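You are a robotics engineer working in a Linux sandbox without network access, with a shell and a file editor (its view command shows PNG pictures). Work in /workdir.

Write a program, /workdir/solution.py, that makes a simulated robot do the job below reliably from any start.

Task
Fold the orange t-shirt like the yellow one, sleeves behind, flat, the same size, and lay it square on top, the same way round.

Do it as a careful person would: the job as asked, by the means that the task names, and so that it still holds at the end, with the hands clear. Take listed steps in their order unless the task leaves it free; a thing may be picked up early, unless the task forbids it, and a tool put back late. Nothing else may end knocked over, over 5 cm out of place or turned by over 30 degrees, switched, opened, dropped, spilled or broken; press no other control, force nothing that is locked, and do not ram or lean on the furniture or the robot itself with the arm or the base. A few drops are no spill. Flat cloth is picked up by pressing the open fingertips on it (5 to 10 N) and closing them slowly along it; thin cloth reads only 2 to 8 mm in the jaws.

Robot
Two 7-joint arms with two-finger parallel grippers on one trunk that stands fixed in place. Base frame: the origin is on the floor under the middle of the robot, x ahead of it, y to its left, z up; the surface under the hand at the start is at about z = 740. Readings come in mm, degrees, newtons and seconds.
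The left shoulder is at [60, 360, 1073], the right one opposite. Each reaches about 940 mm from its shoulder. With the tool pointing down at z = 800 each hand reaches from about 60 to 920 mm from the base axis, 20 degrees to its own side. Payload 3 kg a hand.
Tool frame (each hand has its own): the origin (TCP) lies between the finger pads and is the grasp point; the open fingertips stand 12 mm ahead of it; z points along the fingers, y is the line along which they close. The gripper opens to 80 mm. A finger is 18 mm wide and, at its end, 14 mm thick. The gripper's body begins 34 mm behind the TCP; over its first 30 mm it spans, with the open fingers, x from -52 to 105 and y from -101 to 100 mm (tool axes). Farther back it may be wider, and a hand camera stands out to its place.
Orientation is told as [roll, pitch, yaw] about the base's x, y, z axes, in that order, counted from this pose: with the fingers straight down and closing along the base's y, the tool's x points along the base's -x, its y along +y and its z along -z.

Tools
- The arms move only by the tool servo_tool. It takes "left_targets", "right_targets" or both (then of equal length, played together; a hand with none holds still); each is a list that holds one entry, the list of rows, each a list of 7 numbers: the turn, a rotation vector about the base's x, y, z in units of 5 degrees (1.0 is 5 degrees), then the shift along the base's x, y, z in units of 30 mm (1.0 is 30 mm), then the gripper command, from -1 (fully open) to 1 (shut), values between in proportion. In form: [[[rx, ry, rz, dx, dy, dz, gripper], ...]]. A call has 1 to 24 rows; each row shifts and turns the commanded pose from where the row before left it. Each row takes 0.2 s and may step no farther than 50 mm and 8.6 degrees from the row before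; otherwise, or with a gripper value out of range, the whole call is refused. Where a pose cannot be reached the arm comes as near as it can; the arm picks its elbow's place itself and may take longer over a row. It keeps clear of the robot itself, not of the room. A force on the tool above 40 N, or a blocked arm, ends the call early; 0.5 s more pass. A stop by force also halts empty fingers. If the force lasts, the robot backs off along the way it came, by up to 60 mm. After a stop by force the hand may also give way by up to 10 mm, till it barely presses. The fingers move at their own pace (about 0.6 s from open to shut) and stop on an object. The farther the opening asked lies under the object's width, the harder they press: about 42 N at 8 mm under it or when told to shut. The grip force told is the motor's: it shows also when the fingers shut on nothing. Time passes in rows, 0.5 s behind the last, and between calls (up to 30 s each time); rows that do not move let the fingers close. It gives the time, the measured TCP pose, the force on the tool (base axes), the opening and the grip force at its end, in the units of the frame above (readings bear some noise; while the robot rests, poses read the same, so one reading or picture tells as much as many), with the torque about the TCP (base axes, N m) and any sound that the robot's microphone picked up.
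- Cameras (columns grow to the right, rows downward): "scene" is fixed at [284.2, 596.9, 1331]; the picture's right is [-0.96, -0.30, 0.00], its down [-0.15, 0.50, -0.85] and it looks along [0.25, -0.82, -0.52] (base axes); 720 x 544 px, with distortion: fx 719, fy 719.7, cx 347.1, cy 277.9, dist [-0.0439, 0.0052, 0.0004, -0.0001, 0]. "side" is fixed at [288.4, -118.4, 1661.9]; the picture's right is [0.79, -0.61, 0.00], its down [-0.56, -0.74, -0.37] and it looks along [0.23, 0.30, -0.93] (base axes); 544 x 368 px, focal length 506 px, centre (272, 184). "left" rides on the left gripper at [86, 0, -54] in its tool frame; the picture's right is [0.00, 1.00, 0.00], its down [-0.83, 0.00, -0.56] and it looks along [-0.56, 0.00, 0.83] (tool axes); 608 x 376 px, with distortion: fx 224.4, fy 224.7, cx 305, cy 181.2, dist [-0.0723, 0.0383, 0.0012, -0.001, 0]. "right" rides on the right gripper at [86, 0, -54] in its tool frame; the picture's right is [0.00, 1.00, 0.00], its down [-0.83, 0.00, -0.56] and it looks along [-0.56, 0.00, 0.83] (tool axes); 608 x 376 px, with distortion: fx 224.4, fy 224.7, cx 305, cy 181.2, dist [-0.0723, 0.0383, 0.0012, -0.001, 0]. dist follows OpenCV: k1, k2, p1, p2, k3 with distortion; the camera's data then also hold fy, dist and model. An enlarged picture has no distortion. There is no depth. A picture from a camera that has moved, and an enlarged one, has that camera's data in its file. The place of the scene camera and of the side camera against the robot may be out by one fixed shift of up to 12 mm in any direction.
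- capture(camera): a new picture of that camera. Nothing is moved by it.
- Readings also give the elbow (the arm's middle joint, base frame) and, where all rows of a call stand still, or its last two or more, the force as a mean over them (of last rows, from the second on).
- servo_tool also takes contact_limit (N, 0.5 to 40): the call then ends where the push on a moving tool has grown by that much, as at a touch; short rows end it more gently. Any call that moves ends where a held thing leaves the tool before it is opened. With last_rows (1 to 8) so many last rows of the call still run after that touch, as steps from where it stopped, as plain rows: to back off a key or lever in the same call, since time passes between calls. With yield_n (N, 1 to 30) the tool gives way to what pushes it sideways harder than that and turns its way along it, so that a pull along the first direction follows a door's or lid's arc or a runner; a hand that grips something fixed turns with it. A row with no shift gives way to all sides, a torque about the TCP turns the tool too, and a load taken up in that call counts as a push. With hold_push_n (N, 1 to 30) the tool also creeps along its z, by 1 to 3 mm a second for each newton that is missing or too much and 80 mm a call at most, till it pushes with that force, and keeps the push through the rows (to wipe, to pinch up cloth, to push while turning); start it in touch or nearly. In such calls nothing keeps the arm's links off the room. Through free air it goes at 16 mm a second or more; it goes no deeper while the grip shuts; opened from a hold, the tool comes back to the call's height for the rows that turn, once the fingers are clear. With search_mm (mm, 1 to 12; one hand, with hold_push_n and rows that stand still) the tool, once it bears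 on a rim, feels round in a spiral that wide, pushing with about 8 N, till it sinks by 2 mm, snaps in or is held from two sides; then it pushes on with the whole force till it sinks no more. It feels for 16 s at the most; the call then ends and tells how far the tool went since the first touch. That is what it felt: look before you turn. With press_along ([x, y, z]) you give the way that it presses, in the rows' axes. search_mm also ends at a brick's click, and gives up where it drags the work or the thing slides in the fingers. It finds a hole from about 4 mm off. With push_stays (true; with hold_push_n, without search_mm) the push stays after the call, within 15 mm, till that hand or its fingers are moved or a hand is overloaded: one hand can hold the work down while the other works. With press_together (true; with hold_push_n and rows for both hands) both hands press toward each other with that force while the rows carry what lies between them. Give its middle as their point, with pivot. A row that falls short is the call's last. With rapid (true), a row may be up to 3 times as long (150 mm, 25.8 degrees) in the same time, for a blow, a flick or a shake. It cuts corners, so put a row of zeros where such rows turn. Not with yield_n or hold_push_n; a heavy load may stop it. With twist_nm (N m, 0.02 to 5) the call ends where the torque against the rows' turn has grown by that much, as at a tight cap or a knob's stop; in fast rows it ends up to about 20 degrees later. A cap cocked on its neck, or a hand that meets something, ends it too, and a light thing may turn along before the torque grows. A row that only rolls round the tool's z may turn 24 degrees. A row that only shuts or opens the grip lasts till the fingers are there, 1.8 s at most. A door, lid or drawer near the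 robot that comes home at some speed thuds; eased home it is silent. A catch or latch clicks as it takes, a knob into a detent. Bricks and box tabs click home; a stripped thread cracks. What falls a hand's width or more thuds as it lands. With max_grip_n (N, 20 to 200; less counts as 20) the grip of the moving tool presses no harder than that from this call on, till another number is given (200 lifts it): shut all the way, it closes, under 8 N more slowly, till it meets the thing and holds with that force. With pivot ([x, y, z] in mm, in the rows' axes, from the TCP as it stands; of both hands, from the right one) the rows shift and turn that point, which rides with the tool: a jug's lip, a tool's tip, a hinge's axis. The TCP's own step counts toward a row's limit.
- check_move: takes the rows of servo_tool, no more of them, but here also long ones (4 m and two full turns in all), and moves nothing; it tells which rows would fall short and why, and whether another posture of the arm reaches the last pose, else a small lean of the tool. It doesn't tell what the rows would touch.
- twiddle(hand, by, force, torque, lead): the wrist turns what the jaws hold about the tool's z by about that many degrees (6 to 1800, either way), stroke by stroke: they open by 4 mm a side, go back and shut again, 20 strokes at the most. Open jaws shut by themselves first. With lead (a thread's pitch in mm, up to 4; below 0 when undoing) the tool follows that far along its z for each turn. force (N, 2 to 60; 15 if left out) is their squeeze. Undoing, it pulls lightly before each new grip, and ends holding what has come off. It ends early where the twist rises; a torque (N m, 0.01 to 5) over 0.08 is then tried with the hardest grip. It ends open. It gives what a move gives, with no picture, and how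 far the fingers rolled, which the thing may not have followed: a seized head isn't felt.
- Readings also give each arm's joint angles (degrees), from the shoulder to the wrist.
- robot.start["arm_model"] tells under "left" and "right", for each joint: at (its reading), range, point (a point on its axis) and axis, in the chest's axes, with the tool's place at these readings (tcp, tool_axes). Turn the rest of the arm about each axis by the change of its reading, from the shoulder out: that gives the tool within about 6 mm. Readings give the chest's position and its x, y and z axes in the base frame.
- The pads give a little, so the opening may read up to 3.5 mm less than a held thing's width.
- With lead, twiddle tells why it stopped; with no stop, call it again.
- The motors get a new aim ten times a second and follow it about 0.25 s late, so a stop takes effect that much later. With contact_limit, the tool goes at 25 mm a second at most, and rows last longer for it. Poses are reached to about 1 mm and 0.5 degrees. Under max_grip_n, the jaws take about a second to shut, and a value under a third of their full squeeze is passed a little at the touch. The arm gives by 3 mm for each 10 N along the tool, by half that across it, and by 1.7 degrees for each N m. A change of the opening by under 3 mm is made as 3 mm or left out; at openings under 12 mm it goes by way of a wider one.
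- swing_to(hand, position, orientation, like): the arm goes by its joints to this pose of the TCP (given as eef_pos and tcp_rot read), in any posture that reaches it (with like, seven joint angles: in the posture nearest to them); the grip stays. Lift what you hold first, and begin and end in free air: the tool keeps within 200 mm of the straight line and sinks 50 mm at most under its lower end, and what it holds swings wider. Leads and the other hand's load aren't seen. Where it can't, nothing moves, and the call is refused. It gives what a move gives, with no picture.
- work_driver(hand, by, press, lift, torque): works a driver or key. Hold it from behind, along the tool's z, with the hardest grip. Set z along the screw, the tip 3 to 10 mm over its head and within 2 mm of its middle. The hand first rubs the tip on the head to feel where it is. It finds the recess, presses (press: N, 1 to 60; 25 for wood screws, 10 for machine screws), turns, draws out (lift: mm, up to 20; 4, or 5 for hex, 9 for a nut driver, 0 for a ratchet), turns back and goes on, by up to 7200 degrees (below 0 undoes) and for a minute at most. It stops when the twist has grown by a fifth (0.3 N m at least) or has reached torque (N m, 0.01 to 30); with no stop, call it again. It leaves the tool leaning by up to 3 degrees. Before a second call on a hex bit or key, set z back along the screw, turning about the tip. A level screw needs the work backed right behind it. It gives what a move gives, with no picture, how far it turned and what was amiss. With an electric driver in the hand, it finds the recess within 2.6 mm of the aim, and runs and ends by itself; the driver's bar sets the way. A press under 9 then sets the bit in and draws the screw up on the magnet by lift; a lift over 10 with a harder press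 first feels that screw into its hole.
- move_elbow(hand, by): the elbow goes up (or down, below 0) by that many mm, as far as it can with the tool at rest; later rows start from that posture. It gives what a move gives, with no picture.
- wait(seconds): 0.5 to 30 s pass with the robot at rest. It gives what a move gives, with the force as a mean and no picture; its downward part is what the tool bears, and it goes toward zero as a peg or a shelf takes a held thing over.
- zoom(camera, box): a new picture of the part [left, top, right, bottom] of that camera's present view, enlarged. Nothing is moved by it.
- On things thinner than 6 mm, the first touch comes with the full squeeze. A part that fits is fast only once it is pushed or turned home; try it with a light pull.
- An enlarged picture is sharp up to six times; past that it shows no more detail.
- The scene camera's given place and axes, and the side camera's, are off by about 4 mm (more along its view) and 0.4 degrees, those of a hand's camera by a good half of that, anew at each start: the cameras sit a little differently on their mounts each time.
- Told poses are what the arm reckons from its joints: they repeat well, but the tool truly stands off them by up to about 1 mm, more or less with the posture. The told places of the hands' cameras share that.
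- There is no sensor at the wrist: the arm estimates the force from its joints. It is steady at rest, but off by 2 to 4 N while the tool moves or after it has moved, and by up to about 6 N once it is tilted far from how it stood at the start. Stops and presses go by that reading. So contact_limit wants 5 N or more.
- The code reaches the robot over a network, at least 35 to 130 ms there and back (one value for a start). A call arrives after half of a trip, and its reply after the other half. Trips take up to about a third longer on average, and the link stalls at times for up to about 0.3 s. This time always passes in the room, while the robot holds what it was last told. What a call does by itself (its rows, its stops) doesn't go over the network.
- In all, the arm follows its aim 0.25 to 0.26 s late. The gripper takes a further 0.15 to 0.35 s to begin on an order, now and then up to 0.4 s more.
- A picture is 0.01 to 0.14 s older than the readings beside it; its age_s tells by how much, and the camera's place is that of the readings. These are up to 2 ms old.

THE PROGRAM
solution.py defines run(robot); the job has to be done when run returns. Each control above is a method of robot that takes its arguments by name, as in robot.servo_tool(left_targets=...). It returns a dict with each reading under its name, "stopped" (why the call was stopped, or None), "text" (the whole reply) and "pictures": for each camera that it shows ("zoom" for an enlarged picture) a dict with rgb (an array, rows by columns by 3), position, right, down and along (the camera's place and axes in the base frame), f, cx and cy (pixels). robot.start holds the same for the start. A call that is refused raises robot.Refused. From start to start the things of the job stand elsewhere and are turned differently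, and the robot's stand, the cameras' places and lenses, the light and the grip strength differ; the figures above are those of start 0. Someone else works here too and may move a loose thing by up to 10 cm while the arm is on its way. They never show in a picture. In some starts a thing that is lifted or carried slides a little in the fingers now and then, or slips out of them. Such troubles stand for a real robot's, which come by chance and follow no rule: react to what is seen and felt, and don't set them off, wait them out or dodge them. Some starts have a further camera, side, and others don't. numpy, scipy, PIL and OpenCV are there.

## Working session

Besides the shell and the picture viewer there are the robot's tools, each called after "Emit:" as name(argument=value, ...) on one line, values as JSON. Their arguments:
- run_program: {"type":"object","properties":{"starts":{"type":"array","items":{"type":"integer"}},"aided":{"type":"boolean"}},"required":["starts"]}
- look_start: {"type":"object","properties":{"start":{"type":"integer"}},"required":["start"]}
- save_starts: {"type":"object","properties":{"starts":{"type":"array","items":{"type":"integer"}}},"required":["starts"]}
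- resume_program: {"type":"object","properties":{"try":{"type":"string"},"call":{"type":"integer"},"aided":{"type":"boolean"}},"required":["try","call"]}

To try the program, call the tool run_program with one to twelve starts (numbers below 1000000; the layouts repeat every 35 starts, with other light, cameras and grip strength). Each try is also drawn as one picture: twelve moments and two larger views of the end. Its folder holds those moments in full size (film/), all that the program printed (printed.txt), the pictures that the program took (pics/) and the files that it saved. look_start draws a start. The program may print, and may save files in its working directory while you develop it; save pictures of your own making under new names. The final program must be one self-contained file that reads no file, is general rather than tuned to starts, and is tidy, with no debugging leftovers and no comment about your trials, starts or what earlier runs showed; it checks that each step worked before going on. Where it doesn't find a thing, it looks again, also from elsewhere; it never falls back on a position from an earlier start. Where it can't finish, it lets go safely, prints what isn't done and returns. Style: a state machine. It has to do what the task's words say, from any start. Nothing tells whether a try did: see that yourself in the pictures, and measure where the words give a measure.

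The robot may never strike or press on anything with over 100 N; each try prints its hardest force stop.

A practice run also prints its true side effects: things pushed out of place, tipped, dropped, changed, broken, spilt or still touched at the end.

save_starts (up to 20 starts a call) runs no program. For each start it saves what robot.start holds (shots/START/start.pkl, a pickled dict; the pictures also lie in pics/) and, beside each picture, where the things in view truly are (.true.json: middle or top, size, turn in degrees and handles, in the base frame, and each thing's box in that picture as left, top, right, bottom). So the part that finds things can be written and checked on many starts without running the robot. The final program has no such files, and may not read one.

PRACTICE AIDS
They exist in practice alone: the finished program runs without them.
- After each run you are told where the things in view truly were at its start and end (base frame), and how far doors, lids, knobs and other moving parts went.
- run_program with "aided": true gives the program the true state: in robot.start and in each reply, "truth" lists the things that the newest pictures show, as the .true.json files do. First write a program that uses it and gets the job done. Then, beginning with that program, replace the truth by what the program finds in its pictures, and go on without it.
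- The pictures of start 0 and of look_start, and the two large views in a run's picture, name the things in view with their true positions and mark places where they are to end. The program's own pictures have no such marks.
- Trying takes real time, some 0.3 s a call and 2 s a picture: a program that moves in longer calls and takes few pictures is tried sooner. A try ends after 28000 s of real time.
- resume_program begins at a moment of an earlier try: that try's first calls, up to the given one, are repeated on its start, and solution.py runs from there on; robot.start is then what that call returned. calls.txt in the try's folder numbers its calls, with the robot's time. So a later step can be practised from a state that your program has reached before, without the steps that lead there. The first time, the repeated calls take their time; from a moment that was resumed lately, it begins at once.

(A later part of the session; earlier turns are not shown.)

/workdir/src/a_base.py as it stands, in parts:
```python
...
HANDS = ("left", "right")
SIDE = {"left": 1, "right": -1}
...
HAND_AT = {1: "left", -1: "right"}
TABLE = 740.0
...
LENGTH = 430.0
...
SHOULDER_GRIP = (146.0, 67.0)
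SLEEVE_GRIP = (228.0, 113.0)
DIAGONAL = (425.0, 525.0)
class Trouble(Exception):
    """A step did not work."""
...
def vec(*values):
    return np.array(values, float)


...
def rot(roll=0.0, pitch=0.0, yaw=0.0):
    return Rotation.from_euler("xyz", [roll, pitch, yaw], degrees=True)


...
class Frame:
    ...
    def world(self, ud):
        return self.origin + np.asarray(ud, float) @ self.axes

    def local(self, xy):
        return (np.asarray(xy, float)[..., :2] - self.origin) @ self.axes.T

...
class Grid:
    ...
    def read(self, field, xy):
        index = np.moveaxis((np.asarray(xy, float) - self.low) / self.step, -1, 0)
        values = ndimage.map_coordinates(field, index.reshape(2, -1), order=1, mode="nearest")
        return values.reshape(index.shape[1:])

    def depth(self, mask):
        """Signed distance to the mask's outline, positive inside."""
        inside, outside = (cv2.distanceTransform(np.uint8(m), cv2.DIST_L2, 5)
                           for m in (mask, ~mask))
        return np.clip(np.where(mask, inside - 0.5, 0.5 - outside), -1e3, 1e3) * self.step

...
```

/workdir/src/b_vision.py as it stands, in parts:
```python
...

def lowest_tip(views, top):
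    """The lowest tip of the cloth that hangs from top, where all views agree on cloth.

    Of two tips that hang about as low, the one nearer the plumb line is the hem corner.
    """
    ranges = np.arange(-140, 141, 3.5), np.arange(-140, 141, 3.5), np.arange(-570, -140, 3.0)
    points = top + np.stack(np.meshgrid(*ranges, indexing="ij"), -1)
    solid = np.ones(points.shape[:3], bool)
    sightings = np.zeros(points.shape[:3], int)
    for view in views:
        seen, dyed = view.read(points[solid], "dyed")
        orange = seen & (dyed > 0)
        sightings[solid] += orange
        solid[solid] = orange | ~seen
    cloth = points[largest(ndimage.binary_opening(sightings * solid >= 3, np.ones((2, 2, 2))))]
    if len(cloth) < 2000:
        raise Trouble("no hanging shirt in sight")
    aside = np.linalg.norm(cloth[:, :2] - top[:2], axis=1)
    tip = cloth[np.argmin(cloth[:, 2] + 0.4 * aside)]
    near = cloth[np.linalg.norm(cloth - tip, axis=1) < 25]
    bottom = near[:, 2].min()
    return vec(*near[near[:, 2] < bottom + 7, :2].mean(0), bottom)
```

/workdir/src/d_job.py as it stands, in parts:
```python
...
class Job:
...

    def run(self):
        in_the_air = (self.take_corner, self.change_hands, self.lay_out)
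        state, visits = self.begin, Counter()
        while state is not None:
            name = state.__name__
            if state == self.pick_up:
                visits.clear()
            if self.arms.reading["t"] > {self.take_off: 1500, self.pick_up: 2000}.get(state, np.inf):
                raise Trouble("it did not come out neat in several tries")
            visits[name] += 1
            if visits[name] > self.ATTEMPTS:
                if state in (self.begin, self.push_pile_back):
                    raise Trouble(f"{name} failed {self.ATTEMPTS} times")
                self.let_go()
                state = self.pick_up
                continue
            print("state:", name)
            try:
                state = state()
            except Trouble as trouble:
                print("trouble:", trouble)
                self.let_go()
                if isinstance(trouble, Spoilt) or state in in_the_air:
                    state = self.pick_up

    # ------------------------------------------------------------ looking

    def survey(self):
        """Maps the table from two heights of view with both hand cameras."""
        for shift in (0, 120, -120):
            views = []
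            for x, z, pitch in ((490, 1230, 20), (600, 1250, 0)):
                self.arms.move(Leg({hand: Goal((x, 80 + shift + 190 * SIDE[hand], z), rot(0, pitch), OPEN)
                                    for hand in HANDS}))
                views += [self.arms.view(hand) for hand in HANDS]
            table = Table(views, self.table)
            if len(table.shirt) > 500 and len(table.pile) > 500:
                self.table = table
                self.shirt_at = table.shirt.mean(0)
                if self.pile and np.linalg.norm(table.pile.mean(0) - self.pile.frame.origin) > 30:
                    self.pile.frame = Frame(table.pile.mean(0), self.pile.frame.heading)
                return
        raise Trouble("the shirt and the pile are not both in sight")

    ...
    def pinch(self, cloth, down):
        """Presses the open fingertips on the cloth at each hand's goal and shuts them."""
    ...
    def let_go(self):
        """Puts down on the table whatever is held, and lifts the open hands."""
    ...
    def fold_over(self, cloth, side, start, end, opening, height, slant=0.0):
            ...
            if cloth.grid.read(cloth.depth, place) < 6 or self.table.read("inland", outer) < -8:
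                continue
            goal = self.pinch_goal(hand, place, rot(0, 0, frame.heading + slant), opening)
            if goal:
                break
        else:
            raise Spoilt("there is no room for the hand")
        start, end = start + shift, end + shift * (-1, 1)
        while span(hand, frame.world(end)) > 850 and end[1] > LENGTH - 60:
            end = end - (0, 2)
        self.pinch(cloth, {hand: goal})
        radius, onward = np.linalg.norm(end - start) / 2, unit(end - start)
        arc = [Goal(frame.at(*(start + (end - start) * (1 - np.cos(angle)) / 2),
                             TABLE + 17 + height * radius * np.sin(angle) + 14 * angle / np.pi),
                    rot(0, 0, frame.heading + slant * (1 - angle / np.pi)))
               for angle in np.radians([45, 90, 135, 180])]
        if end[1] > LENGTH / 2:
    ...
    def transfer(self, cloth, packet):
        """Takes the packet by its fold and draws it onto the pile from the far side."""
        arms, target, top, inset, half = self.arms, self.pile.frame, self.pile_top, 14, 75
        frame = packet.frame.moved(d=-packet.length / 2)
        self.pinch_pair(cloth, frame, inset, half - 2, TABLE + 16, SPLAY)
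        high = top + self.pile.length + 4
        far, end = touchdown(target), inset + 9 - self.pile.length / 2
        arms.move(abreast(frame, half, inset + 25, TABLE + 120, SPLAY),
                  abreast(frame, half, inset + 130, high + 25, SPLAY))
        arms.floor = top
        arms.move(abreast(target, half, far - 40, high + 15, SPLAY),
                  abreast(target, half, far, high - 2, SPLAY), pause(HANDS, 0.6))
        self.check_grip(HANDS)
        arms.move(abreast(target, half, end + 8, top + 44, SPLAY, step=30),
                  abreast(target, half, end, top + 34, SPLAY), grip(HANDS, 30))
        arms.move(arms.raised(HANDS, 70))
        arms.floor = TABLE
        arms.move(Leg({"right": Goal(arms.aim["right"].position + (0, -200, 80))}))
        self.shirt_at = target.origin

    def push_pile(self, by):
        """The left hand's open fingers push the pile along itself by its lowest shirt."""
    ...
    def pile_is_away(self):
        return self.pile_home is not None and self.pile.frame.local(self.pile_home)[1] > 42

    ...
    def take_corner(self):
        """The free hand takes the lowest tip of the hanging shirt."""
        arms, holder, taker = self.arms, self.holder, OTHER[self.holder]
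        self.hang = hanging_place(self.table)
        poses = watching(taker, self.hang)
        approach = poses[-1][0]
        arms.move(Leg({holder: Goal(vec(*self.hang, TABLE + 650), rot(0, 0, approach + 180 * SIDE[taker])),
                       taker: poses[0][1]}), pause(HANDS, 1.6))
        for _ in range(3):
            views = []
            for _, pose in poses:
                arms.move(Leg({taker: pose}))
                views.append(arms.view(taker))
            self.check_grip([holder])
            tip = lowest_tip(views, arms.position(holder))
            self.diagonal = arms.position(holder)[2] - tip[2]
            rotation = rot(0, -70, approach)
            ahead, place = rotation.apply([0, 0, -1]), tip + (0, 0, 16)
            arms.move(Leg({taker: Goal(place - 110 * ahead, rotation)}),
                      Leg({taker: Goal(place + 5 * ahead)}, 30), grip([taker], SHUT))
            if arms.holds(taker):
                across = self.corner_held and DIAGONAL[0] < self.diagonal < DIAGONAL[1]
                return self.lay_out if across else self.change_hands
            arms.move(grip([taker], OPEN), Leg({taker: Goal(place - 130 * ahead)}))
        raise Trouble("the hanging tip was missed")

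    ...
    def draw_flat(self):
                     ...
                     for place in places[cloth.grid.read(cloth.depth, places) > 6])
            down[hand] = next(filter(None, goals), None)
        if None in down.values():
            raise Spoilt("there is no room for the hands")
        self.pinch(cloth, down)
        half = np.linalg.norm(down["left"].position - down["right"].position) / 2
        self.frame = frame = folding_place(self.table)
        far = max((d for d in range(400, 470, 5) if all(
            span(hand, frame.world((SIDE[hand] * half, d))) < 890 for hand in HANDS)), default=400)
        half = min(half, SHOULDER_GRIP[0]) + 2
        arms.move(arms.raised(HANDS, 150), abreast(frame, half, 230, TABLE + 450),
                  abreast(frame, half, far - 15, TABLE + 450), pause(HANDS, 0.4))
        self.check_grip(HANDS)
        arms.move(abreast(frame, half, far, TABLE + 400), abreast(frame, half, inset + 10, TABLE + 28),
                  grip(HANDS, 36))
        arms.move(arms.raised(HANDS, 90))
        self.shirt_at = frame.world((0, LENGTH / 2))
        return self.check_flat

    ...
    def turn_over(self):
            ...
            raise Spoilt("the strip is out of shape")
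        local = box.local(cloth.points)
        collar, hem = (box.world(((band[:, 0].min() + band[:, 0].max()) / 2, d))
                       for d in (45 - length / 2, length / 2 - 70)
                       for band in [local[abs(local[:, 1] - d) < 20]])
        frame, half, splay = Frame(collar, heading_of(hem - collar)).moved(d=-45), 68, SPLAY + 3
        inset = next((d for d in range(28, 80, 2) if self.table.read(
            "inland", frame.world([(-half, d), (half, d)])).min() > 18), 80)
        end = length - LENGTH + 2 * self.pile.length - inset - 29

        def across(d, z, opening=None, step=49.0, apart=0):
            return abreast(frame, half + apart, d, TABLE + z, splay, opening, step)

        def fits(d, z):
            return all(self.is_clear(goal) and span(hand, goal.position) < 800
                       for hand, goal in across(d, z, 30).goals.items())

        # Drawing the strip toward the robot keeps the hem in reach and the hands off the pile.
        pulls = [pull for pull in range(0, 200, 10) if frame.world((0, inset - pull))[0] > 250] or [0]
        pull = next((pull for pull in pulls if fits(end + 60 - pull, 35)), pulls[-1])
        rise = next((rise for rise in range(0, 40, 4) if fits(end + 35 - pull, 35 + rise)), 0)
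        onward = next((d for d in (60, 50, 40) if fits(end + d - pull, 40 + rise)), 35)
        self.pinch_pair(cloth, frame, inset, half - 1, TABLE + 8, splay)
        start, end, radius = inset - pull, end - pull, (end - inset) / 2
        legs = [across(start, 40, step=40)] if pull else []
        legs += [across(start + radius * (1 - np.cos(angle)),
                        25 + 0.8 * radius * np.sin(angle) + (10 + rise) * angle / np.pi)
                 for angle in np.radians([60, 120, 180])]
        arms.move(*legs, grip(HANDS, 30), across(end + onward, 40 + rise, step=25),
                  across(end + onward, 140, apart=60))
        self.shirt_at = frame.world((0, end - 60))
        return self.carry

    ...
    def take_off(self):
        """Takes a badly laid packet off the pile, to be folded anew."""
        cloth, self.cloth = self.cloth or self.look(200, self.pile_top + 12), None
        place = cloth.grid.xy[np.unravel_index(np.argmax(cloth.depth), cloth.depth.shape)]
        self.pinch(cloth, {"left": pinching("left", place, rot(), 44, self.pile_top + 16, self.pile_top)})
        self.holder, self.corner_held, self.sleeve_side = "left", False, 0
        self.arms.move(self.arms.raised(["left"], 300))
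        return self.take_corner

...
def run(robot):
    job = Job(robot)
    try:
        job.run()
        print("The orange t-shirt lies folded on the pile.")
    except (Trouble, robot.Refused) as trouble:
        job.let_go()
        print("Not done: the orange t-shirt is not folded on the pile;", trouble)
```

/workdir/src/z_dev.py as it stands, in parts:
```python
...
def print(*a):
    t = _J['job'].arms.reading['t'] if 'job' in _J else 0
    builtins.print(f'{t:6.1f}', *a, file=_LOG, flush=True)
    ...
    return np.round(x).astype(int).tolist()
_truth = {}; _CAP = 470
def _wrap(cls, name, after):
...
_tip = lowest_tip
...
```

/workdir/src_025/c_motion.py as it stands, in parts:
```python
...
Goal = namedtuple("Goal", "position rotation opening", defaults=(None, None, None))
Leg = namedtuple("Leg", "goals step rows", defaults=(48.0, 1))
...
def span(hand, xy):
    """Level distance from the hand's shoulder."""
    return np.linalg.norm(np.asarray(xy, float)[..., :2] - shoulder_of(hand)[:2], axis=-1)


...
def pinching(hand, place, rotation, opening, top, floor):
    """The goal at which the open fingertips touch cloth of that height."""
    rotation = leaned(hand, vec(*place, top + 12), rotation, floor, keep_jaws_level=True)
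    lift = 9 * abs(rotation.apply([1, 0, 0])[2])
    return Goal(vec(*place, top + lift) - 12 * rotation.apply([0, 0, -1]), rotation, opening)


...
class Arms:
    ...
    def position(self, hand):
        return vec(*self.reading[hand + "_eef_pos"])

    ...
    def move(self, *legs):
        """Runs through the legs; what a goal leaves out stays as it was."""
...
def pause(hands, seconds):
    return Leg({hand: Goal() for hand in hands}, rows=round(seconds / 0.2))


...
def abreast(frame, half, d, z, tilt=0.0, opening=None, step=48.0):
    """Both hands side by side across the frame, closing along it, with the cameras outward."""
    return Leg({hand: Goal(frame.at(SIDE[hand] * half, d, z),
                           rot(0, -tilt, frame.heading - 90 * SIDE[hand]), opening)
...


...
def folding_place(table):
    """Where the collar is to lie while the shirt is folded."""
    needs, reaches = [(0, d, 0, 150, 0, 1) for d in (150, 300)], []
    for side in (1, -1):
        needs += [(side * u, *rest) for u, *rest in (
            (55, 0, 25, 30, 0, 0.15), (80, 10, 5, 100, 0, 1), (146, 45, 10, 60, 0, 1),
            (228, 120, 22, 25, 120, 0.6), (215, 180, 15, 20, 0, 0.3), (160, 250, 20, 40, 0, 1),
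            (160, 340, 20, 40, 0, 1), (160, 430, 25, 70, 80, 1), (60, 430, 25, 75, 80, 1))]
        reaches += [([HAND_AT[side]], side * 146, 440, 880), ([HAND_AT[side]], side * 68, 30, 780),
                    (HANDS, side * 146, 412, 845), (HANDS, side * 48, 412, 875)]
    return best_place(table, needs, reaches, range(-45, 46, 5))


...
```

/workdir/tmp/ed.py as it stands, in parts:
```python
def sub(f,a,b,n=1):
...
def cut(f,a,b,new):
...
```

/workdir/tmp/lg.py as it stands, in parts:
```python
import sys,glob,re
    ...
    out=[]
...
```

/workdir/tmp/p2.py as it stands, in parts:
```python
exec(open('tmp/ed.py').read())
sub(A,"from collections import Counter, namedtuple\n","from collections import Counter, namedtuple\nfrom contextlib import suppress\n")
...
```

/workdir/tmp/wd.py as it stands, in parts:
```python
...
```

View /workdir/tmp/a.png

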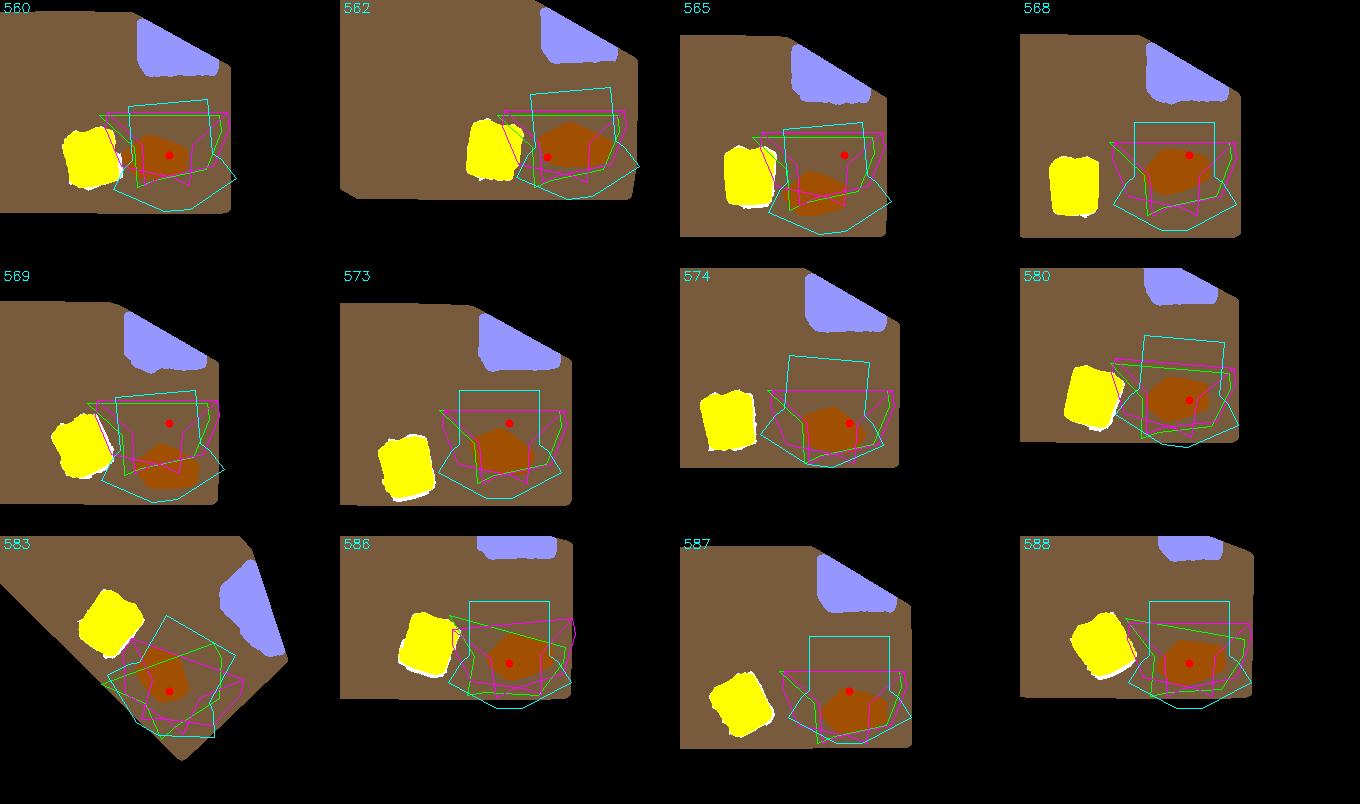

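```bash
cd /workdir && cp -r src src_031 && cat tmp/ed.py && python - <<'E'
import pickle,glob,numpy as np
for s in (580,583,573,574):
    L=pickle.load(open(f'runs/031_start{s}/looks.pkl','rb'))
    for tag,p,T,c,pile in L:
        if tag=='check_pile': print(s,{k:v for k,v in T.items() if k not in('name','box')}); break
E
cat > tmp/p3.py <<'E'
exec(open('tmp/ed.py').read())
sub(A,'SLEEVE_GRIP = (228.0, 113.0)','SLEEVE_GRIP = (213.0, 102.0)')
# places
sub(C,'(55, 0, 25, 30, 0, 0.15), (80, 10, 5, 100, 0, 1)','(55, 0, 15, 30, 0, 1), (80, 10, 5, 100, 0, 1)')
sub(C,'''side * 146, 440, 880), ([HAND_AT[side]], side * 68, 30, 780),
                    (HANDS, side * 146, 412, 845), (HANDS, side * 48, 412, 875)]''','''side * 146, 440, 905), ([HAND_AT[side]], side * 68, 30, 780),
                    (HANDS, side * 140, 385, 850), (HANDS, side * 55, 385, 865)]''')
sub(D,'frame.world((SIDE[hand] * half, d))) < 890','frame.world((SIDE[hand] * half, d))) < 910')
sub(D,'abreast(frame, half, inset + 10, TABLE + 28)','abreast(frame, half, inset + 14, TABLE + 28)')
sub(D,'frame.world(end)) > 850 and end[1] > LENGTH - 60','frame.world(end)) > 866 and end[1] > LENGTH - 70')
# length
sub(D,'''        end = length - LENGTH + 2 * self.pile.length - inset - 29

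''','''
        def landing(pull):
            """Where the hands let go; a pull takes up slack, which has to be made good."""
            return 2 * self.pile.length - inset - 25 - pull + min(pull, 24)

''')
sub(D,'''        pulls = [pull for pull in range(0, 200, 10) if frame.world((0, inset - pull))[0] > 250] or [0]
        pull = next((pull for pull in pulls if fits(end + 60 - pull, 35)), pulls[-1])
        rise = next((rise for rise in range(0, 40, 4) if fits(end + 35 - pull, 35 + rise)), 0)
        onward = next((d for d in (60, 50, 40) if fits(end + d - pull, 40 + rise)), 35)
''','''        pulls = [0] + [pull for pull in range(30, 240, 10) if frame.world((0, inset - pull))[0] > 250]
        pull = next((pull for pull in pulls if fits(landing(pull) + 60, 35)), min(pulls[-1], 60))
        start, end = inset - pull, landing(pull)
        rise = next((rise for rise in range(0, 40, 4) if fits(end + 35, 35 + rise)), 0)
        onward = next((d for d in (60, 50, 40) if fits(end + d, 40 + rise)), 35)
''')
sub(D,'''        start, end, radius = inset - pull, end - pull, (end - inset) / 2
''','''        radius = (end - start) / 2
''')
sub(D,'inset + 9 - self.pile.length / 2','inset + 15 - packet.length / 2')
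# tips
sub(B,'def lowest_tip(views, top):','def lowest_tip(views, top, plumb):')
sub(B,'''    Of two tips that hang about as low, the one nearer the plumb line is the hem corner.''','''    Of two tips that hang about as low, the one nearer the plumb line is the hem corner;
    plumb is the weight of that nearness.''')
sub(B,'cloth[:, 2] + 0.4 * aside','cloth[:, 2] + plumb * aside')
sub(Z,'''def lowest_tip(views, top):
    t = _tip(views, top)''','''def lowest_tip(views, top, plumb):
    t = _tip(views, top, plumb)''')
cut(D,'''        arms.move(Leg({holder: Goal(vec(*self.hang, TABLE + 650)''','''            views = []
            for _, pose in poses''','''        for turn, plumb in ((180, 0.4), (125, 0.0), (70, 0.0)):
            held = Goal(vec(*self.hang, TABLE + 650), rot(0, 0, approach + turn * SIDE[taker]))
            arms.move(Leg({holder: held, taker: poses[0][1]}), pause(HANDS, 1.6))
''')
sub(D,'lowest_tip(views, arms.position(holder))','lowest_tip(views, arms.position(holder), plumb)')
sub(D,'''        """Takes a badly laid packet off the pile, to be folded anew."""''','''        """Takes a badly laid packet off the pile by its shoulder, to be folded anew."""''')
sub(D,'''        place = cloth.grid.xy[np.unravel_index(np.argmax(cloth.depth), cloth.depth.shape)]
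        self.pinch(cloth, {"left": pinching("left", place, rot(), 44, self.pile_top + 16, self.pile_top)})
''','''        places = cloth.grid.xy[cloth.depth > min(26, cloth.depth.max() - 1)]
        too_far = np.maximum(span("left", places) - 820, 0)
        place = places[np.argmax(self.pile.frame.local(places) @ (0.5, 1) - 3 * too_far)]
        rotation = rot(0, 0, self.pile.frame.heading)
        self.pinch(cloth, {"left": pinching("left", place, rotation, 40, self.pile_top + 14, self.pile_top)})
''')
# the machine
cut(D,'''    def run(self):''','''    # ------------------------------------------------------------ looking''','''    def run(self):
        in_the_air = (self.take_corner, self.change_hands, self.lay_out)
        essential = (self.begin, self.pick_up, self.push_pile_back)
        latest = {self.take_off: 1500, self.pick_up: 2000}
        state, visits = self.begin, Counter()
        while state is not None:
            name = state.__name__
            visits[name] += 1
            if self.arms.reading["t"] > latest.get(state, np.inf):
                raise Trouble("it did not come out neat in several tries")
            if visits[name] > self.ATTEMPTS * (2 if state in essential else 1):
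                if state in essential:
                    raise Trouble(f"{name} keeps failing")
                self.let_go()
                state = self.pick_up
                continue
            print("state:", name)
            try:
                state, done = state(), state
                if done == self.pick_up:
                    visits.clear()
            except Trouble as trouble:
                print("trouble:", trouble)
                self.let_go()
                if isinstance(trouble, Spoilt) or state in in_the_air:
                    state = self.pick_up

    def give_up(self):
        self.let_go()
        if self.pile_is_away():
            with suppress(Trouble, self.arms.robot.Refused):
                self.push_pile(self.pile.frame.local(self.pile_home)[1])

''')
sub(D,'''        job.let_go()
        print("Not done: the orange t-shirt is not folded on the pile;", trouble)''','''        job.give_up()
        print("Not done: the orange t-shirt does not lie neatly folded on the pile;", trouble)''')
E
python tmp/p3.py && sed -n '/def take_corner/,/def change_hands/p' src/d_job.py
```

```text
def sub(f,a,b,n=1):
    s=open(f).read(); assert s.count(a)>=1,(f,a); assert n==0 or s.count(a)==n,(f,a,s.count(a)); open(f,'w').write(s.replace(a,b))
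def cut(f,a,b,new):
    s=open(f).read(); i=s.index(a); j=s.index(b,i+1) if b else len(s); open(f,'w').write(s[:i]+new+s[j:])
A,B,C,D,Z='src/a_base.py','src/b_vision.py','src/c_motion.py','src/d_job.py','src/z_dev.py'
580 {'centre': [629.0, 392.0, 801.0], 'corners': [[572.0, 498.0, 808.0], [526.0, 344.0, 813.0], [690.0, 274.0, 792.0], [739.0, 462.0, 782.0]], 'top_z': 842.0, 'own_corners': [[724.0, 365.0, 790.0], [698.0, 329.0, 793.0], [695.0, 419.0, 801.0], [655.0, 424.0, 790.0]], 'lies_open': 0.24, 'neck': [728.0, 364.0, 791.0]}
583 {'centre': [806.0, 257.0, 797.0], 'corners': [[943.0, 285.0, 779.0], [786.0, 371.0, 807.0], [690.0, 234.0, 822.0], [844.0, 120.0, 788.0]], 'top_z': 831.0, 'own_corners': [[923.0, 266.0, 794.0], [832.0, 173.0, 787.0], [871.0, 261.0, 801.0], [840.0, 247.0, 786.0]], 'lies_open': 0.27, 'neck': [897.0, 194.0, 783.0]}
573 {'centre': [359.0, 408.0, 798.0], 'corners': [[434.0, 526.0, 797.0], [259.0, 472.0, 812.0], [307.0, 296.0, 795.0], [488.0, 346.0, 783.0]], 'top_z': 822.0, 'own_corners': [[427.0, 469.0, 788.0], [429.0, 325.0, 800.0], [407.0, 442.0, 803.0], [352.0, 471.0, 794.0]], 'lies_open': 0.27, 'neck': [453.0, 430.0, 784.0]}
574 {'centre': [462.0, 462.0, 795.0], 'corners': [[531.0, 576.0, 807.0], [357.0, 527.0, 794.0], [386.0, 361.0, 793.0], [579.0, 389.0, 789.0]], 'top_z': 817.0, 'own_corners': [[551.0, 521.0, 797.0], [563.0, 452.0, 790.0], [495.0, 500.0, 803.0], [504.0, 460.0, 787.0]], 'lies_open': 0.27, 'neck': [559.0, 482.0, 788.0]}
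    def take_corner(self):
        """The free hand takes the lowest tip of the hanging shirt."""
        arms, holder, taker = self.arms, self.holder, OTHER[self.holder]
        self.hang = hanging_place(self.table)
        poses = watching(taker, self.hang)
        approach = poses[-1][0]
        for turn, plumb in ((180, 0.4), (125, 0.0), (70, 0.0)):
            held = Goal(vec(*self.hang, TABLE + 650), rot(0, 0, approach + turn * SIDE[taker]))
            arms.move(Leg({holder: held, taker: poses[0][1]}), pause(HANDS, 1.6))
            views = []
            for _, pose in poses:
                arms.move(Leg({taker: pose}))
                views.append(arms.view(taker))
            self.check_grip([holder])
            tip = lowest_tip(views, arms.position(holder), plumb)
            self.diagonal = arms.position(holder)[2] - tip[2]
            rotation = rot(0, -70, approach)
            ahead, place = rotation.apply([0, 0, -1]), tip + (0, 0, 16)
            arms.move(Leg({taker: Goal(place - 110 * ahead, rotation)}),
                      Leg({taker: Goal(place + 5 * ahead)}, 30), grip([taker], SHUT))
            if arms.holds(taker):
                across = self.corner_held and DIAGONAL[0] < self.diagonal < DIAGONAL[1]
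                return self.lay_out if across else self.change_hands
            arms.move(grip([taker], OPEN), Leg({taker: Goal(place - 130 * ahead)}))
        raise Trouble("the hanging tip was missed")

    def change_hands(self):
```

```bash
cd /workdir && python - <<'E'
exec(open('tmp/ed.py').read())
sub(D,'span(hand, goal.position) < 800','span(hand, goal.position) < 828')
sub(Z,'_CAP = 470','_CAP = 430')
E
sh mk.sh src/z_dev.py && timeout 500 python tmp/mock.py 2>&1 | tail -22 | cut -c1-160
```

```text
state: begin
state: pick_up
state: take_corner
Traceback (most recent call last):
  File "/workdir/tmp/mock.py", line 37, in <module>
    r=Fake(); run(r); print(r.t)
              ~~~^^^
  File "<string>", line 1311, in run
  File "<string>", line 789, in run
  File "<string>", line 1097, in take_corner
TypeError: <lambda>() takes 2 positional arguments but 3 were given
```

```bash
cd /workdir && sed -i 's/lowest_tip *= *lambda \([a-z]*\), *\([a-z]*\):/lowest_tip=lambda \1,\2,_p:/' tmp/mock.py && cat tmp/mock.py | cut -c1-200 && timeout 500 python tmp/mock.py 2>&1 | tail -32 | cut -c1-160 | tr '\n' ';'
```

```text
import sys,os,pickle,glob; sys.path.insert(0,'/workdir/tmp')
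from geo import loadpic
exec(''.join(open(f'/workdir/src/{n}.py').read() for n in ('a_base','b_vision','c_motion','d_job')))
D='/workdir/runs/025_start504'
P=[loadpic(f) for f in sorted(glob.glob(D+'/pics/*.png')) if not f.split('/')[-1].startswith('000')]
L=pickle.load(open(D+'/looks.pkl','rb'))
class Fake:
    class Refused(Exception): pass
    def __init__(s):
        s.p={'left':vec(573,216,1075),'right':vec(596,-248,1000)}; s.R={h:rot() for h in HANDS}; s.w={h:80 for h in HANDS}; s.t=0; s.start=s.rd()
    def rd(s):
        o={'t':s.t,'stopped':None,'text':''}
        for h in HANDS: o.update({h+'_eef_pos':s.p[h].tolist(),h+'_tcp_rot':s.R[h].as_euler('xyz',degrees=True).tolist(),h+'_width':max(s.w[h],4),h+'_ft_force':[0,0,9 if s.p[h][2]<830 else 0],h+'_join
        return o
    def servo_tool(s,**k):
        for h in HANDS:
            for r in k.get(h+'_targets',[[]])[0]:
                assert np.linalg.norm(r[3:6])*30<=50 and np.linalg.norm(r[:3])*5<=8.6 and -1<=r[6]<=1,r
                s.p[h]=s.p[h]+vec(*r[3:6])*30; s.R[h]=Rotation.from_rotvec(vec(*r[:3])*5,degrees=True)*s.R[h]; s.w[h]=40*(1-r[6])
                if stretch(h,s.p[h],s.R[h])>712: print('   far',h,s.p[h].round(),round(stretch(h,s.p[h],s.R[h])))
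        s.t+=.5+.2*max(len(v[0]) for n,v in k.items() if 'targets' in n)
        if 'contact_limit' in k: s.p['left'][2]=792; return {**s.rd(),'stopped':'touch'}
        return s.rd()
    def swing_to(s,**k): return s.rd()
    def wait(s,**k): return s.rd()
    def capture(s,camera): return {'pictures':{camera:P[4]}}
seq=[L[k] for k in eval(sys.argv[1] if len(sys.argv)>1 else '(0,1,2,2,3,4,5,6,7,8,8,8,8,8,8,8,8,8,8,8,8)')]
TB=Table([View(p) for p in P[:4]])
def survey(s): s.table=TB; s.shirt_at=vec(560,-75)
def look(s,radius=280,z=746):
    s.view_from_above(s.shirt_at,radius,z); l=seq.pop(0)
    if l[0]=='check_pile': s.pile.frame=Frame(*l[4][:2])
    return Cloth(View(l[1]),l[3],z)
Job.survey,Job.look=survey,look
Cloth.still_at=lambda *a:True
lowest_tip=lambda v,top,_p:top+(30,10,-460)
r=Fake(); run(r); print(r.t)
state: begin;state: pick_up;state: take_corner;state: lay_out;state: draw_flat;state: check_flat;state: fold_sides;state: turn_over;state: carry;state: draw_pile_near;state: carry;state: check_pile;edges beyond the pile's: [  2. -20.  12.   9.];state: push_pile_back;state: push_pile_back;state: push_pile_back;state: push_pile_back;state: push_pile_back;state: push_pile_back;Traceback (most recent call last):;  File "/workdir/tmp/mock.py", line 37, in <module>;    r=Fake(); run(r); print(r.t);              ~~~^^^;  File "<string>", line 1311, in run;  File "<string>", line 789, in run;  File "<string>", line 1303, in push_pile_back;  File "/workdir/tmp/mock.py", line 31, in look;    s.view_from_above(s.shirt_at,radius,z); l=seq.pop(0);                                              ~~~~~~~^^^;IndexError: pop from empty list;
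```

Emit:
run_program(starts=[596,598,599,601,605,610,611,616,619,621,623,626], aided=true)

```text
start 596: the program ran to its end; ended at 432 s after 238 calls; force stops 1, the hardest at 40 N; side effects: none; picture: runs/032_start596/film.png
truly, at the start (base frame, mm): orange t-shirt middle [597.0, -95.0, 768.0], its own corners (two of the hem, then the upper outer ends) [[586.0, -53.0, 742.0], [596.0, -123.0, 741.0], [653.0, -54.0, 751.0], [604.0, -16.0, 741.0]], the middle of its top edge [613.0, -31.0, 754.0], 20% lying open; folded yellow t-shirt middle [506.0, 313.0, 771.0], turned -89.0 degrees; folded green t-shirt middle [517.0, 306.0, 750.0], turned -91.0 degrees
truly, at the end (base frame, mm): orange t-shirt middle [599.0, -38.0, 744.0], its own corners (two of the hem, then the upper outer ends) [[812.0, 147.0, 742.0], [833.0, -174.0, 743.0], [518.0, -287.0, 743.0], [472.0, 191.0, 744.0]], the middle of its top edge [438.0, -56.0, 742.0], 93% lying open

start 598: the program ran to its end; ended at 432 s after 236 calls; force stops 1, the hardest at 40 N; side effects: child tee is still touched; picture: runs/032_start598/film.png
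truly, at the start (base frame, mm): orange t-shirt middle [596.0, -68.0, 768.0], its own corners (two of the hem, then the upper outer ends) [[592.0, -25.0, 742.0], [590.0, -96.0, 741.0], [658.0, -37.0, 751.0], [616.0, 8.0, 741.0]], the middle of its top edge [622.0, -9.0, 754.0], 20% lying open; folded yellow t-shirt middle [627.0, 254.0, 771.0], turned -110.0 degrees; folded green t-shirt middle [633.0, 246.0, 750.0], turned -112.0 degrees
truly, at the end (base frame, mm): orange t-shirt middle [685.0, -31.0, 748.0], its own corners (two of the hem, then the upper outer ends) [[774.0, 218.0, 749.0], [580.0, 18.0, 743.0], [708.0, -286.0, 750.0], [535.0, 122.0, 748.0]], the middle of its top edge [588.0, -124.0, 743.0], 49% lying open; folded green t-shirt middle [633.0, 246.0, 750.0], turned -112.0 degrees; folded yellow t-shirt middle [627.0, 254.0, 771.0], turned -110.0 degrees; washing basket middle [1045.0, -105.0, 780.0], turned -90.0 degrees

start 599: the program ran to its end; ended at 432 s after 249 calls; force stops 0; side effects: none; picture: runs/032_start599/film.png
truly, at the start (base frame, mm): orange t-shirt middle [546.0, -100.0, 768.0], its own corners (two of the hem, then the upper outer ends) [[538.0, -57.0, 742.0], [543.0, -127.0, 741.0], [605.0, -62.0, 751.0], [557.0, -21.0, 741.0]], the middle of its top edge [566.0, -37.0, 754.0], 19% lying open; folded yellow t-shirt middle [559.0, 317.0, 771.0], turned -82.0 degrees; folded green t-shirt middle [572.0, 316.0, 750.0], turned -85.0 degrees
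truly, at the end (base frame, mm): orange t-shirt middle [639.0, -83.0, 754.0], its own corners (two of the hem, then the upper outer ends) [[673.0, -151.0, 741.0], [693.0, -284.0, 747.0], [655.0, -281.0, 744.0], [678.0, 192.0, 741.0]], the middle of its top edge [564.0, -35.0, 742.0], 34% lying open; folded yellow t-shirt middle [559.0, 317.0, 771.0], turned -82.0 degrees; folded green t-shirt middle [572.0, 316.0, 750.0], turned -85.0 degrees; washing basket middle [1045.0, -155.0, 780.0], turned -90.0 degrees

start 601: the program ran to its end; ended at 431 s after 239 calls; force stops 2, the hardest at 40 N; side effects: none; picture: runs/032_start601/film.png
truly, at the start (base frame, mm): orange t-shirt middle [427.0, -176.0, 768.0], its own corners (two of the hem, then the upper outer ends) [[444.0, -136.0, 742.0], [409.0, -197.0, 741.0], [497.0, -178.0, 751.0], [480.0, -118.0, 741.0]], the middle of its top edge [478.0, -136.0, 754.0], 20% lying open; folded yellow t-shirt middle [413.0, 202.0, 771.0], turned -95.0 degrees; folded green t-shirt middle [422.0, 188.0, 750.0], turned -98.0 degrees
truly, at the end (base frame, mm): orange t-shirt middle [412.0, 196.0, 792.0], its own corners (two of the hem, then the upper outer ends) [[461.0, 226.0, 786.0], [415.0, 101.0, 746.0], [465.0, 108.0, 785.0], [454.0, 278.0, 791.0]], the middle of its top edge [539.0, 226.0, 761.0], 35% lying open; folded yellow t-shirt middle [413.0, 202.0, 771.0], turned -95.0 degrees; folded green t-shirt middle [422.0, 188.0, 750.0], turned -98.0 degrees; washing basket middle [895.0, -205.0, 780.0], turned -90.0 degrees

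start 605: the program ran to its end; ended at 431 s after 238 calls; force stops 1, the hardest at 40 N; side effects: child tee is still touched; picture: runs/032_start605/film.png
truly, at the start (base frame, mm): orange t-shirt middle [412.0, 0.0, 768.0], its own corners (two of the hem, then the upper outer ends) [[401.0, 42.0, 742.0], [411.0, -28.0, 741.0], [468.0, 42.0, 751.0], [417.0, 79.0, 741.0]], the middle of its top edge [427.0, 64.0, 754.0], 19% lying open; folded yellow t-shirt middle [495.0, 309.0, 771.0], turned -116.0 degrees; folded green t-shirt middle [499.0, 303.0, 750.0], turned -119.0 degrees; washing basket middle [895.0, -55.0, 780.0], turned -90.0 degrees
truly, at the end (base frame, mm): orange t-shirt middle [604.0, -8.0, 748.0], its own corners (two of the hem, then the upper outer ends) [[476.0, 55.0, 753.0], [655.0, 241.0, 750.0], [417.0, 70.0, 741.0], [674.0, -237.0, 749.0]], the middle of its top edge [544.0, -154.0, 742.0], 56% lying open; folded green t-shirt middle [496.0, 301.0, 750.0], turned -120.0 degrees; folded yellow t-shirt middle [489.0, 305.0, 771.0], turned -119.0 degrees

start 610: the program ran to its end; ended at 431 s after 253 calls; force stops 0; side effects: child tee is still touched; picture: runs/032_start610/film.png
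truly, at the start (base frame, mm): orange t-shirt middle [606.0, -55.0, 768.0], its own corners (two of the hem, then the upper outer ends) [[590.0, -14.0, 742.0], [607.0, -83.0, 741.0], [657.0, -8.0, 751.0], [603.0, 24.0, 741.0]], the middle of its top edge [614.0, 10.0, 754.0], 19% lying open; folded yellow t-shirt middle [579.0, 356.0, 771.0], turned -87.0 degrees; folded green t-shirt middle [591.0, 350.0, 750.0], turned -90.0 degrees
truly, at the end (base frame, mm): orange t-shirt middle [565.0, -32.0, 756.0], its own corners (two of the hem, then the upper outer ends) [[793.0, 116.0, 749.0], [774.0, -197.0, 750.0], [489.0, -216.0, 849.0], [474.0, 212.0, 746.0]], the middle of its top edge [409.0, -33.0, 742.0], 85% lying open; folded yellow t-shirt middle [579.0, 356.0, 771.0], turned -87.0 degrees; folded green t-shirt middle [591.0, 350.0, 750.0], turned -90.0 degrees

start 611: the program ran to its end; ended at 431 s after 232 calls; force stops 1, the hardest at 40 N; side effects: child tee is still touched; picture: runs/032_start611/film.png
truly, at the start (base frame, mm): orange t-shirt middle [464.0, -148.0, 768.0], its own corners (two of the hem, then the upper outer ends) [[474.0, -106.0, 742.0], [449.0, -171.0, 741.0], [533.0, -138.0, 751.0], [507.0, -81.0, 741.0]], the middle of its top edge [508.0, -99.0, 754.0], 19% lying open; folded yellow t-shirt middle [462.0, 142.0, 771.0], turned -68.0 degrees; folded green t-shirt middle [475.0, 140.0, 750.0], turned -71.0 degrees
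truly, at the end (base frame, mm): orange t-shirt middle [551.0, -99.0, 1144.0], its own corners (two of the hem, then the upper outer ends) [[557.0, -138.0, 1067.0], [616.0, -54.0, 909.0], [560.0, -138.0, 955.0], [555.0, -61.0, 1369.0]], the middle of its top edge [619.0, -95.0, 1207.0], 11% lying open

start 616: the program ran to its end; ended at 432 s after 230 calls; force stops 0; side effects: child tee is still touched; picture: runs/032_start616/film.png
truly, at the start (base frame, mm): orange t-shirt middle [362.0, 26.0, 768.0], its own corners (two of the hem, then the upper outer ends) [[370.0, 69.0, 742.0], [349.0, 2.0, 741.0], [431.0, 39.0, 751.0], [402.0, 94.0, 741.0]], the middle of its top edge [404.0, 76.0, 754.0], 19% lying open; folded yellow t-shirt middle [405.0, 326.0, 771.0], turned -62.0 degrees; folded green t-shirt middle [418.0, 321.0, 750.0], turned -65.0 degrees
truly, at the end (base frame, mm): orange t-shirt middle [551.0, -24.0, 1163.0], its own corners (two of the hem, then the upper outer ends) [[618.0, 16.0, 1088.0], [491.0, -23.0, 921.0], [574.0, -37.0, 978.0], [559.0, 20.0, 1423.0]], the middle of its top edge [555.0, 42.0, 1222.0], 11% lying open; folded yellow t-shirt middle [405.0, 326.0, 771.0], turned -62.0 degrees; folded green t-shirt middle [418.0, 321.0, 750.0], turned -65.0 degrees; washing basket middle [895.0, -55.0, 780.0], turned -90.0 degrees

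start 619: the program ran to its end; ended at 432 s after 241 calls; force stops 7, the hardest at 40 N; side effects: none; picture: runs/032_start619/film.png
truly, at the start (base frame, mm): orange t-shirt middle [447.0, -75.0, 768.0], its own corners (two of the hem, then the upper outer ends) [[431.0, -34.0, 742.0], [448.0, -103.0, 741.0], [498.0, -28.0, 751.0], [445.0, 4.0, 741.0]], the middle of its top edge [456.0, -10.0, 754.0], 19% lying open; folded yellow t-shirt middle [402.0, 370.0, 771.0], turned -82.0 degrees; folded green t-shirt middle [416.0, 369.0, 750.0], turned -85.0 degrees
truly, at the end (base frame, mm): orange t-shirt middle [445.0, -45.0, 748.0], its own corners (two of the hem, then the upper outer ends) [[638.0, 82.0, 746.0], [663.0, -96.0, 775.0], [351.0, -8.0, 756.0], [336.0, -57.0, 768.0]], the middle of its top edge [252.0, -35.0, 742.0], 52% lying open; washing basket middle [895.0, -105.0, 780.0], turned -90.0 degrees; folded yellow t-shirt middle [402.0, 370.0, 771.0], turned -82.0 degrees; folded green t-shirt middle [416.0, 369.0, 750.0], turned -85.0 degrees

start 621: the program ran to its end; ended at 433 s after 251 calls; force stops 7, the hardest at 40 N; side effects: child tee is still touched; picture: runs/032_start621/film.png
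truly, at the start (base frame, mm): orange t-shirt middle [681.0, -41.0, 768.0], its own corners (two of the hem, then the upper outer ends) [[679.0, 2.0, 742.0], [674.0, -68.0, 741.0], [745.0, -13.0, 751.0], [704.0, 34.0, 741.0]], the middle of its top edge [710.0, 18.0, 754.0], 19% lying open; folded yellow t-shirt middle [735.0, 319.0, 771.0], turned -107.0 degrees; folded green t-shirt middle [742.0, 309.0, 750.0], turned -110.0 degrees
truly, at the end (base frame, mm): orange t-shirt middle [667.0, -7.0, 1159.0], its own corners (two of the hem, then the upper outer ends) [[666.0, 15.0, 1005.0], [581.0, -15.0, 925.0], [678.0, -59.0, 1037.0], [730.0, 37.0, 1307.0]], the middle of its top edge [674.0, -81.0, 1295.0], 12% lying open; folded yellow t-shirt middle [702.0, 329.0, 771.0], turned -106.0 degrees; folded green t-shirt middle [709.0, 318.0, 750.0], turned -109.0 degrees

start 623: the program ran to its end; ended at 432 s after 242 calls; force stops 2, the hardest at 40 N; side effects: tee pile was pushed out of place; picture: runs/032_start623/film.png
truly, at the start (base frame, mm): orange t-shirt middle [659.0, -3.0, 768.0], its own corners (two of the hem, then the upper outer ends) [[655.0, 40.0, 742.0], [652.0, -31.0, 741.0], [721.0, 27.0, 751.0], [679.0, 73.0, 741.0]], the middle of its top edge [685.0, 56.0, 754.0], 19% lying open; folded yellow t-shirt middle [725.0, 339.0, 771.0], turned -58.0 degrees; folded green t-shirt middle [737.0, 334.0, 750.0], turned -61.0 degrees
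truly, at the end (base frame, mm): orange t-shirt middle [785.0, -74.0, 751.0], its own corners (two of the hem, then the upper outer ends) [[698.0, -195.0, 751.0], [876.0, -264.0, 701.0], [663.0, -113.0, 741.0], [845.0, 120.0, 746.0]], the middle of its top edge [738.0, 51.0, 747.0], 42% lying open; folded yellow t-shirt middle [625.0, 272.0, 771.0], turned -57.0 degrees; folded green t-shirt middle [636.0, 268.0, 750.0], turned -59.0 degrees

start 626: the program ran to its end; ended at 431 s after 238 calls; force stops 2, the hardest at 40 N; side effects: none; picture: runs/032_start626/film.png
truly, at the start (base frame, mm): orange t-shirt middle [386.0, -110.0, 768.0], its own corners (two of the hem, then the upper outer ends) [[396.0, -68.0, 742.0], [372.0, -134.0, 741.0], [455.0, -99.0, 751.0], [428.0, -43.0, 741.0]], the middle of its top edge [429.0, -61.0, 754.0], 19% lying open; folded yellow t-shirt middle [413.0, 328.0, 771.0], turned -97.0 degrees; folded green t-shirt middle [422.0, 313.0, 750.0], turned -100.0 degrees
truly, at the end (base frame, mm): orange t-shirt middle [587.0, -96.0, 756.0], its own corners (two of the hem, then the upper outer ends) [[670.0, -43.0, 747.0], [654.0, -138.0, 750.0], [637.0, -125.0, 747.0], [630.0, -116.0, 751.0]], the middle of its top edge [702.0, -92.0, 742.0], 28% lying open; washing basket middle [895.0, -155.0, 780.0], turned -90.0 degrees; folded green t-shirt middle [422.0, 313.0, 750.0], turned -100.0 degrees; folded yellow t-shirt middle [413.0, 328.0, 771.0], turned -97.0 degrees
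```

```bash
cd /workdir && python tmp/lg.py 032 | sed 's/if o.get.*TimeoutError: cap/CAP/' | cut -c1-700; python tmp/wd.py 032; for d in runs/032_start*; do echo ${d: -3} $(grep -E "edges|DONE" $d/log.txt | sed "s/edges beyond the pile's://"); done; python tmp/lk.py 032 carry,check_pile 8 1.7 160
```

```text
596 L1: begin pick_up corner lay_out draw c_flat sides turn_over carry c_pile push_pile_back take_off corner change_hands corner lay_out pick_up corner lay_out draw c_flat pick_up corner lay_out draw c_flat pick_up CAP 428.6 end real 4558
598 L3: begin pick_up corner lay_out draw c_flat sides turn_over <there is no cloth in the fingers> turn_over carry c_pile take_off corner change_hands corner ! <stopped in row 4 (right hand): the force on> pick_up corner change_hands corner lay_out pick_up corner lay_out draw CAP 429.1 end real 4689
599 L4: begin pick_up corner lay_out draw c_flat sides turn_over ! <stopped in row 3 (left hand): the arm was b> turn_over carry c_pile push_pile_back take_off corner change_hands corner lay_out pick_up corner lay_out draw c_flat pick_up corner change_hands corner lay_out pick_up CAP 427.8 end real 4402
601 L6: begin pick_up corner lay_out ! <stopped in row 4 (right hand): the force on> pick_up corner lay_out draw c_flat pick_up corner lay_out draw c_flat pick_up corner lay_out draw c_flat sides turn_over carry c_pile take_off CAP 428.9 end real 4589
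605 L10: begin pick_up corner lay_out draw c_flat sides turn_over carry c_pile take_off corner change_hands corner lay_out pick_up corner lay_out draw pick_up corner change_hands corner lay_out pick_up CAP 425.3 end real 4584
610 L15: begin pick_up corner lay_out draw c_flat sides turn_over carry c_pile take_off corner change_hands corner lay_out pick_up corner lay_out draw c_flat pick_up corner lay_out draw c_flat pick_up CAP 427.8 end real 4082
611 L16: begin pick_up corner lay_out draw c_flat sides turn_over carry c_pile push_pile_back take_off corner change_hands corner lay_out pick_up corner lay_out draw c_flat pick_up corner change_hands corner CAP 426.7 end real 4659
616 L21: begin pick_up corner lay_out draw c_flat sides turn_over carry c_pile push_pile_back take_off corner change_hands corner lay_out pick_up corner lay_out draw c_flat pick_up corner change_hands corner CAP 427.5 end real 4427
619 L24: begin pick_up corner lay_out draw c_flat sides ! turn_over carry c_pile push_pile_back take_off corner change_hands corner lay_out pick_up ! <stopped in row 4 (right hand): the held thi> pick_up corner lay_out draw c_flat sides ! ! ! ! ! CAP 429.5 end real 4143
621 L26: begin pick_up corner lay_out draw c_flat sides turn_over carry draw_pile_near carry <there is no cloth in the fingers> ! <stopped in row 1 (left hand): the force on > carry ! ! <there is no cloth in the fingers> carry ! ! <there is no cloth in the fingers> ! <stopped in row 1 (right hand): the force on> carry ! <there is no cloth in the fingers> pick_up corner change_hands corner change_hands corner lay_out pick_up corner CAP 428.1 end real 4516
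623 L28: begin pick_up corner lay_out draw c_flat sides turn_over carry draw_pile_near carry <there is no cloth in the fingers> carry ! <there is no cloth in the fingers> carry ! <there is no cloth in the fingers> carry <there is no cloth in the fingers> pick_up corner change_hands corner lay_out pick_up corner lay_out draw CAP 428.3 end real 4100
626 L31: begin pick_up corner lay_out draw c_flat sides turn_over carry c_pile push_pile_back take_off corner change_hands corner lay_out pick_up corner lay_out draw c_flat sides ! turn_over CAP 425.2 end real 4417
596 S[172 174 170 166 168 170]435 T[166 166 172 180]215 P[192 186 172 170]210 h42
598 S[181 183 181 181 179 177]443 T[174 181 178 182]233 P[201 204 195 181]230 h47
599 S[166 168 166 161 162 155]435 T[151 159 164 166]220 P[185 178 168 164]225 h47
601 S[178 177 177 174 164 142]423 T[164 172 174 182]230 P[202 222 216 208]235 h41
605 S[169 170 172 174 164 153]433 T[158 178 176 174]232 P[220 217 198 166]221 h42
610 S[170 168 168 170 172 162]434 T[154 166 170 174]228 P[216 226 210 168]216 h38
611 S[176 178 176 176 172 162]438 T[172 176 172 174]228 P[204 201 184 166]226 h40
616 S[174 173 170 170 165 158]435 T[168 163 163 165]221 P[185 182 178 160]228 h46
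619 S[162 168 166 166 164 160]428 T[160 166 168 166]226 P[183 179 181 162]229 h43
621 S[172 168 154 140 130 144]424 T[160 149 144 138]231
623 S[170 166 156 142 134 132]441 T[156 148 160 154]228
626 S[176 178 174 170 168 168]434 T[164 166 168 172]220 P[198 196 188 170]224 h45
596 216.6 [ 5. -6. -1. -12.] 216.6 DONE; forced redo
598 249.2 [16. 1. 5. -1.]
599 217.5 [-1. -5. -4. 0.] 217.5 DONE; forced redo
601 428.9 [20. 13. 34. -1.]
605 222.2 [13. 1. 19. -2.]
610 204.7 [ 3. -8. 38. -1.]
611 210.8 [ 9. -1. 7. -3.] 210.8 DONE; forced redo
616 233.2 [ 9. 1. -5. 2.] 233.2 DONE; forced redo
619 220.0 [ 3. 3. 3. -3.] 220.0 DONE; forced redo
621
623
626 209.7 [ 7. 6. 6. -11.] 209.7 DONE; forced redo
```

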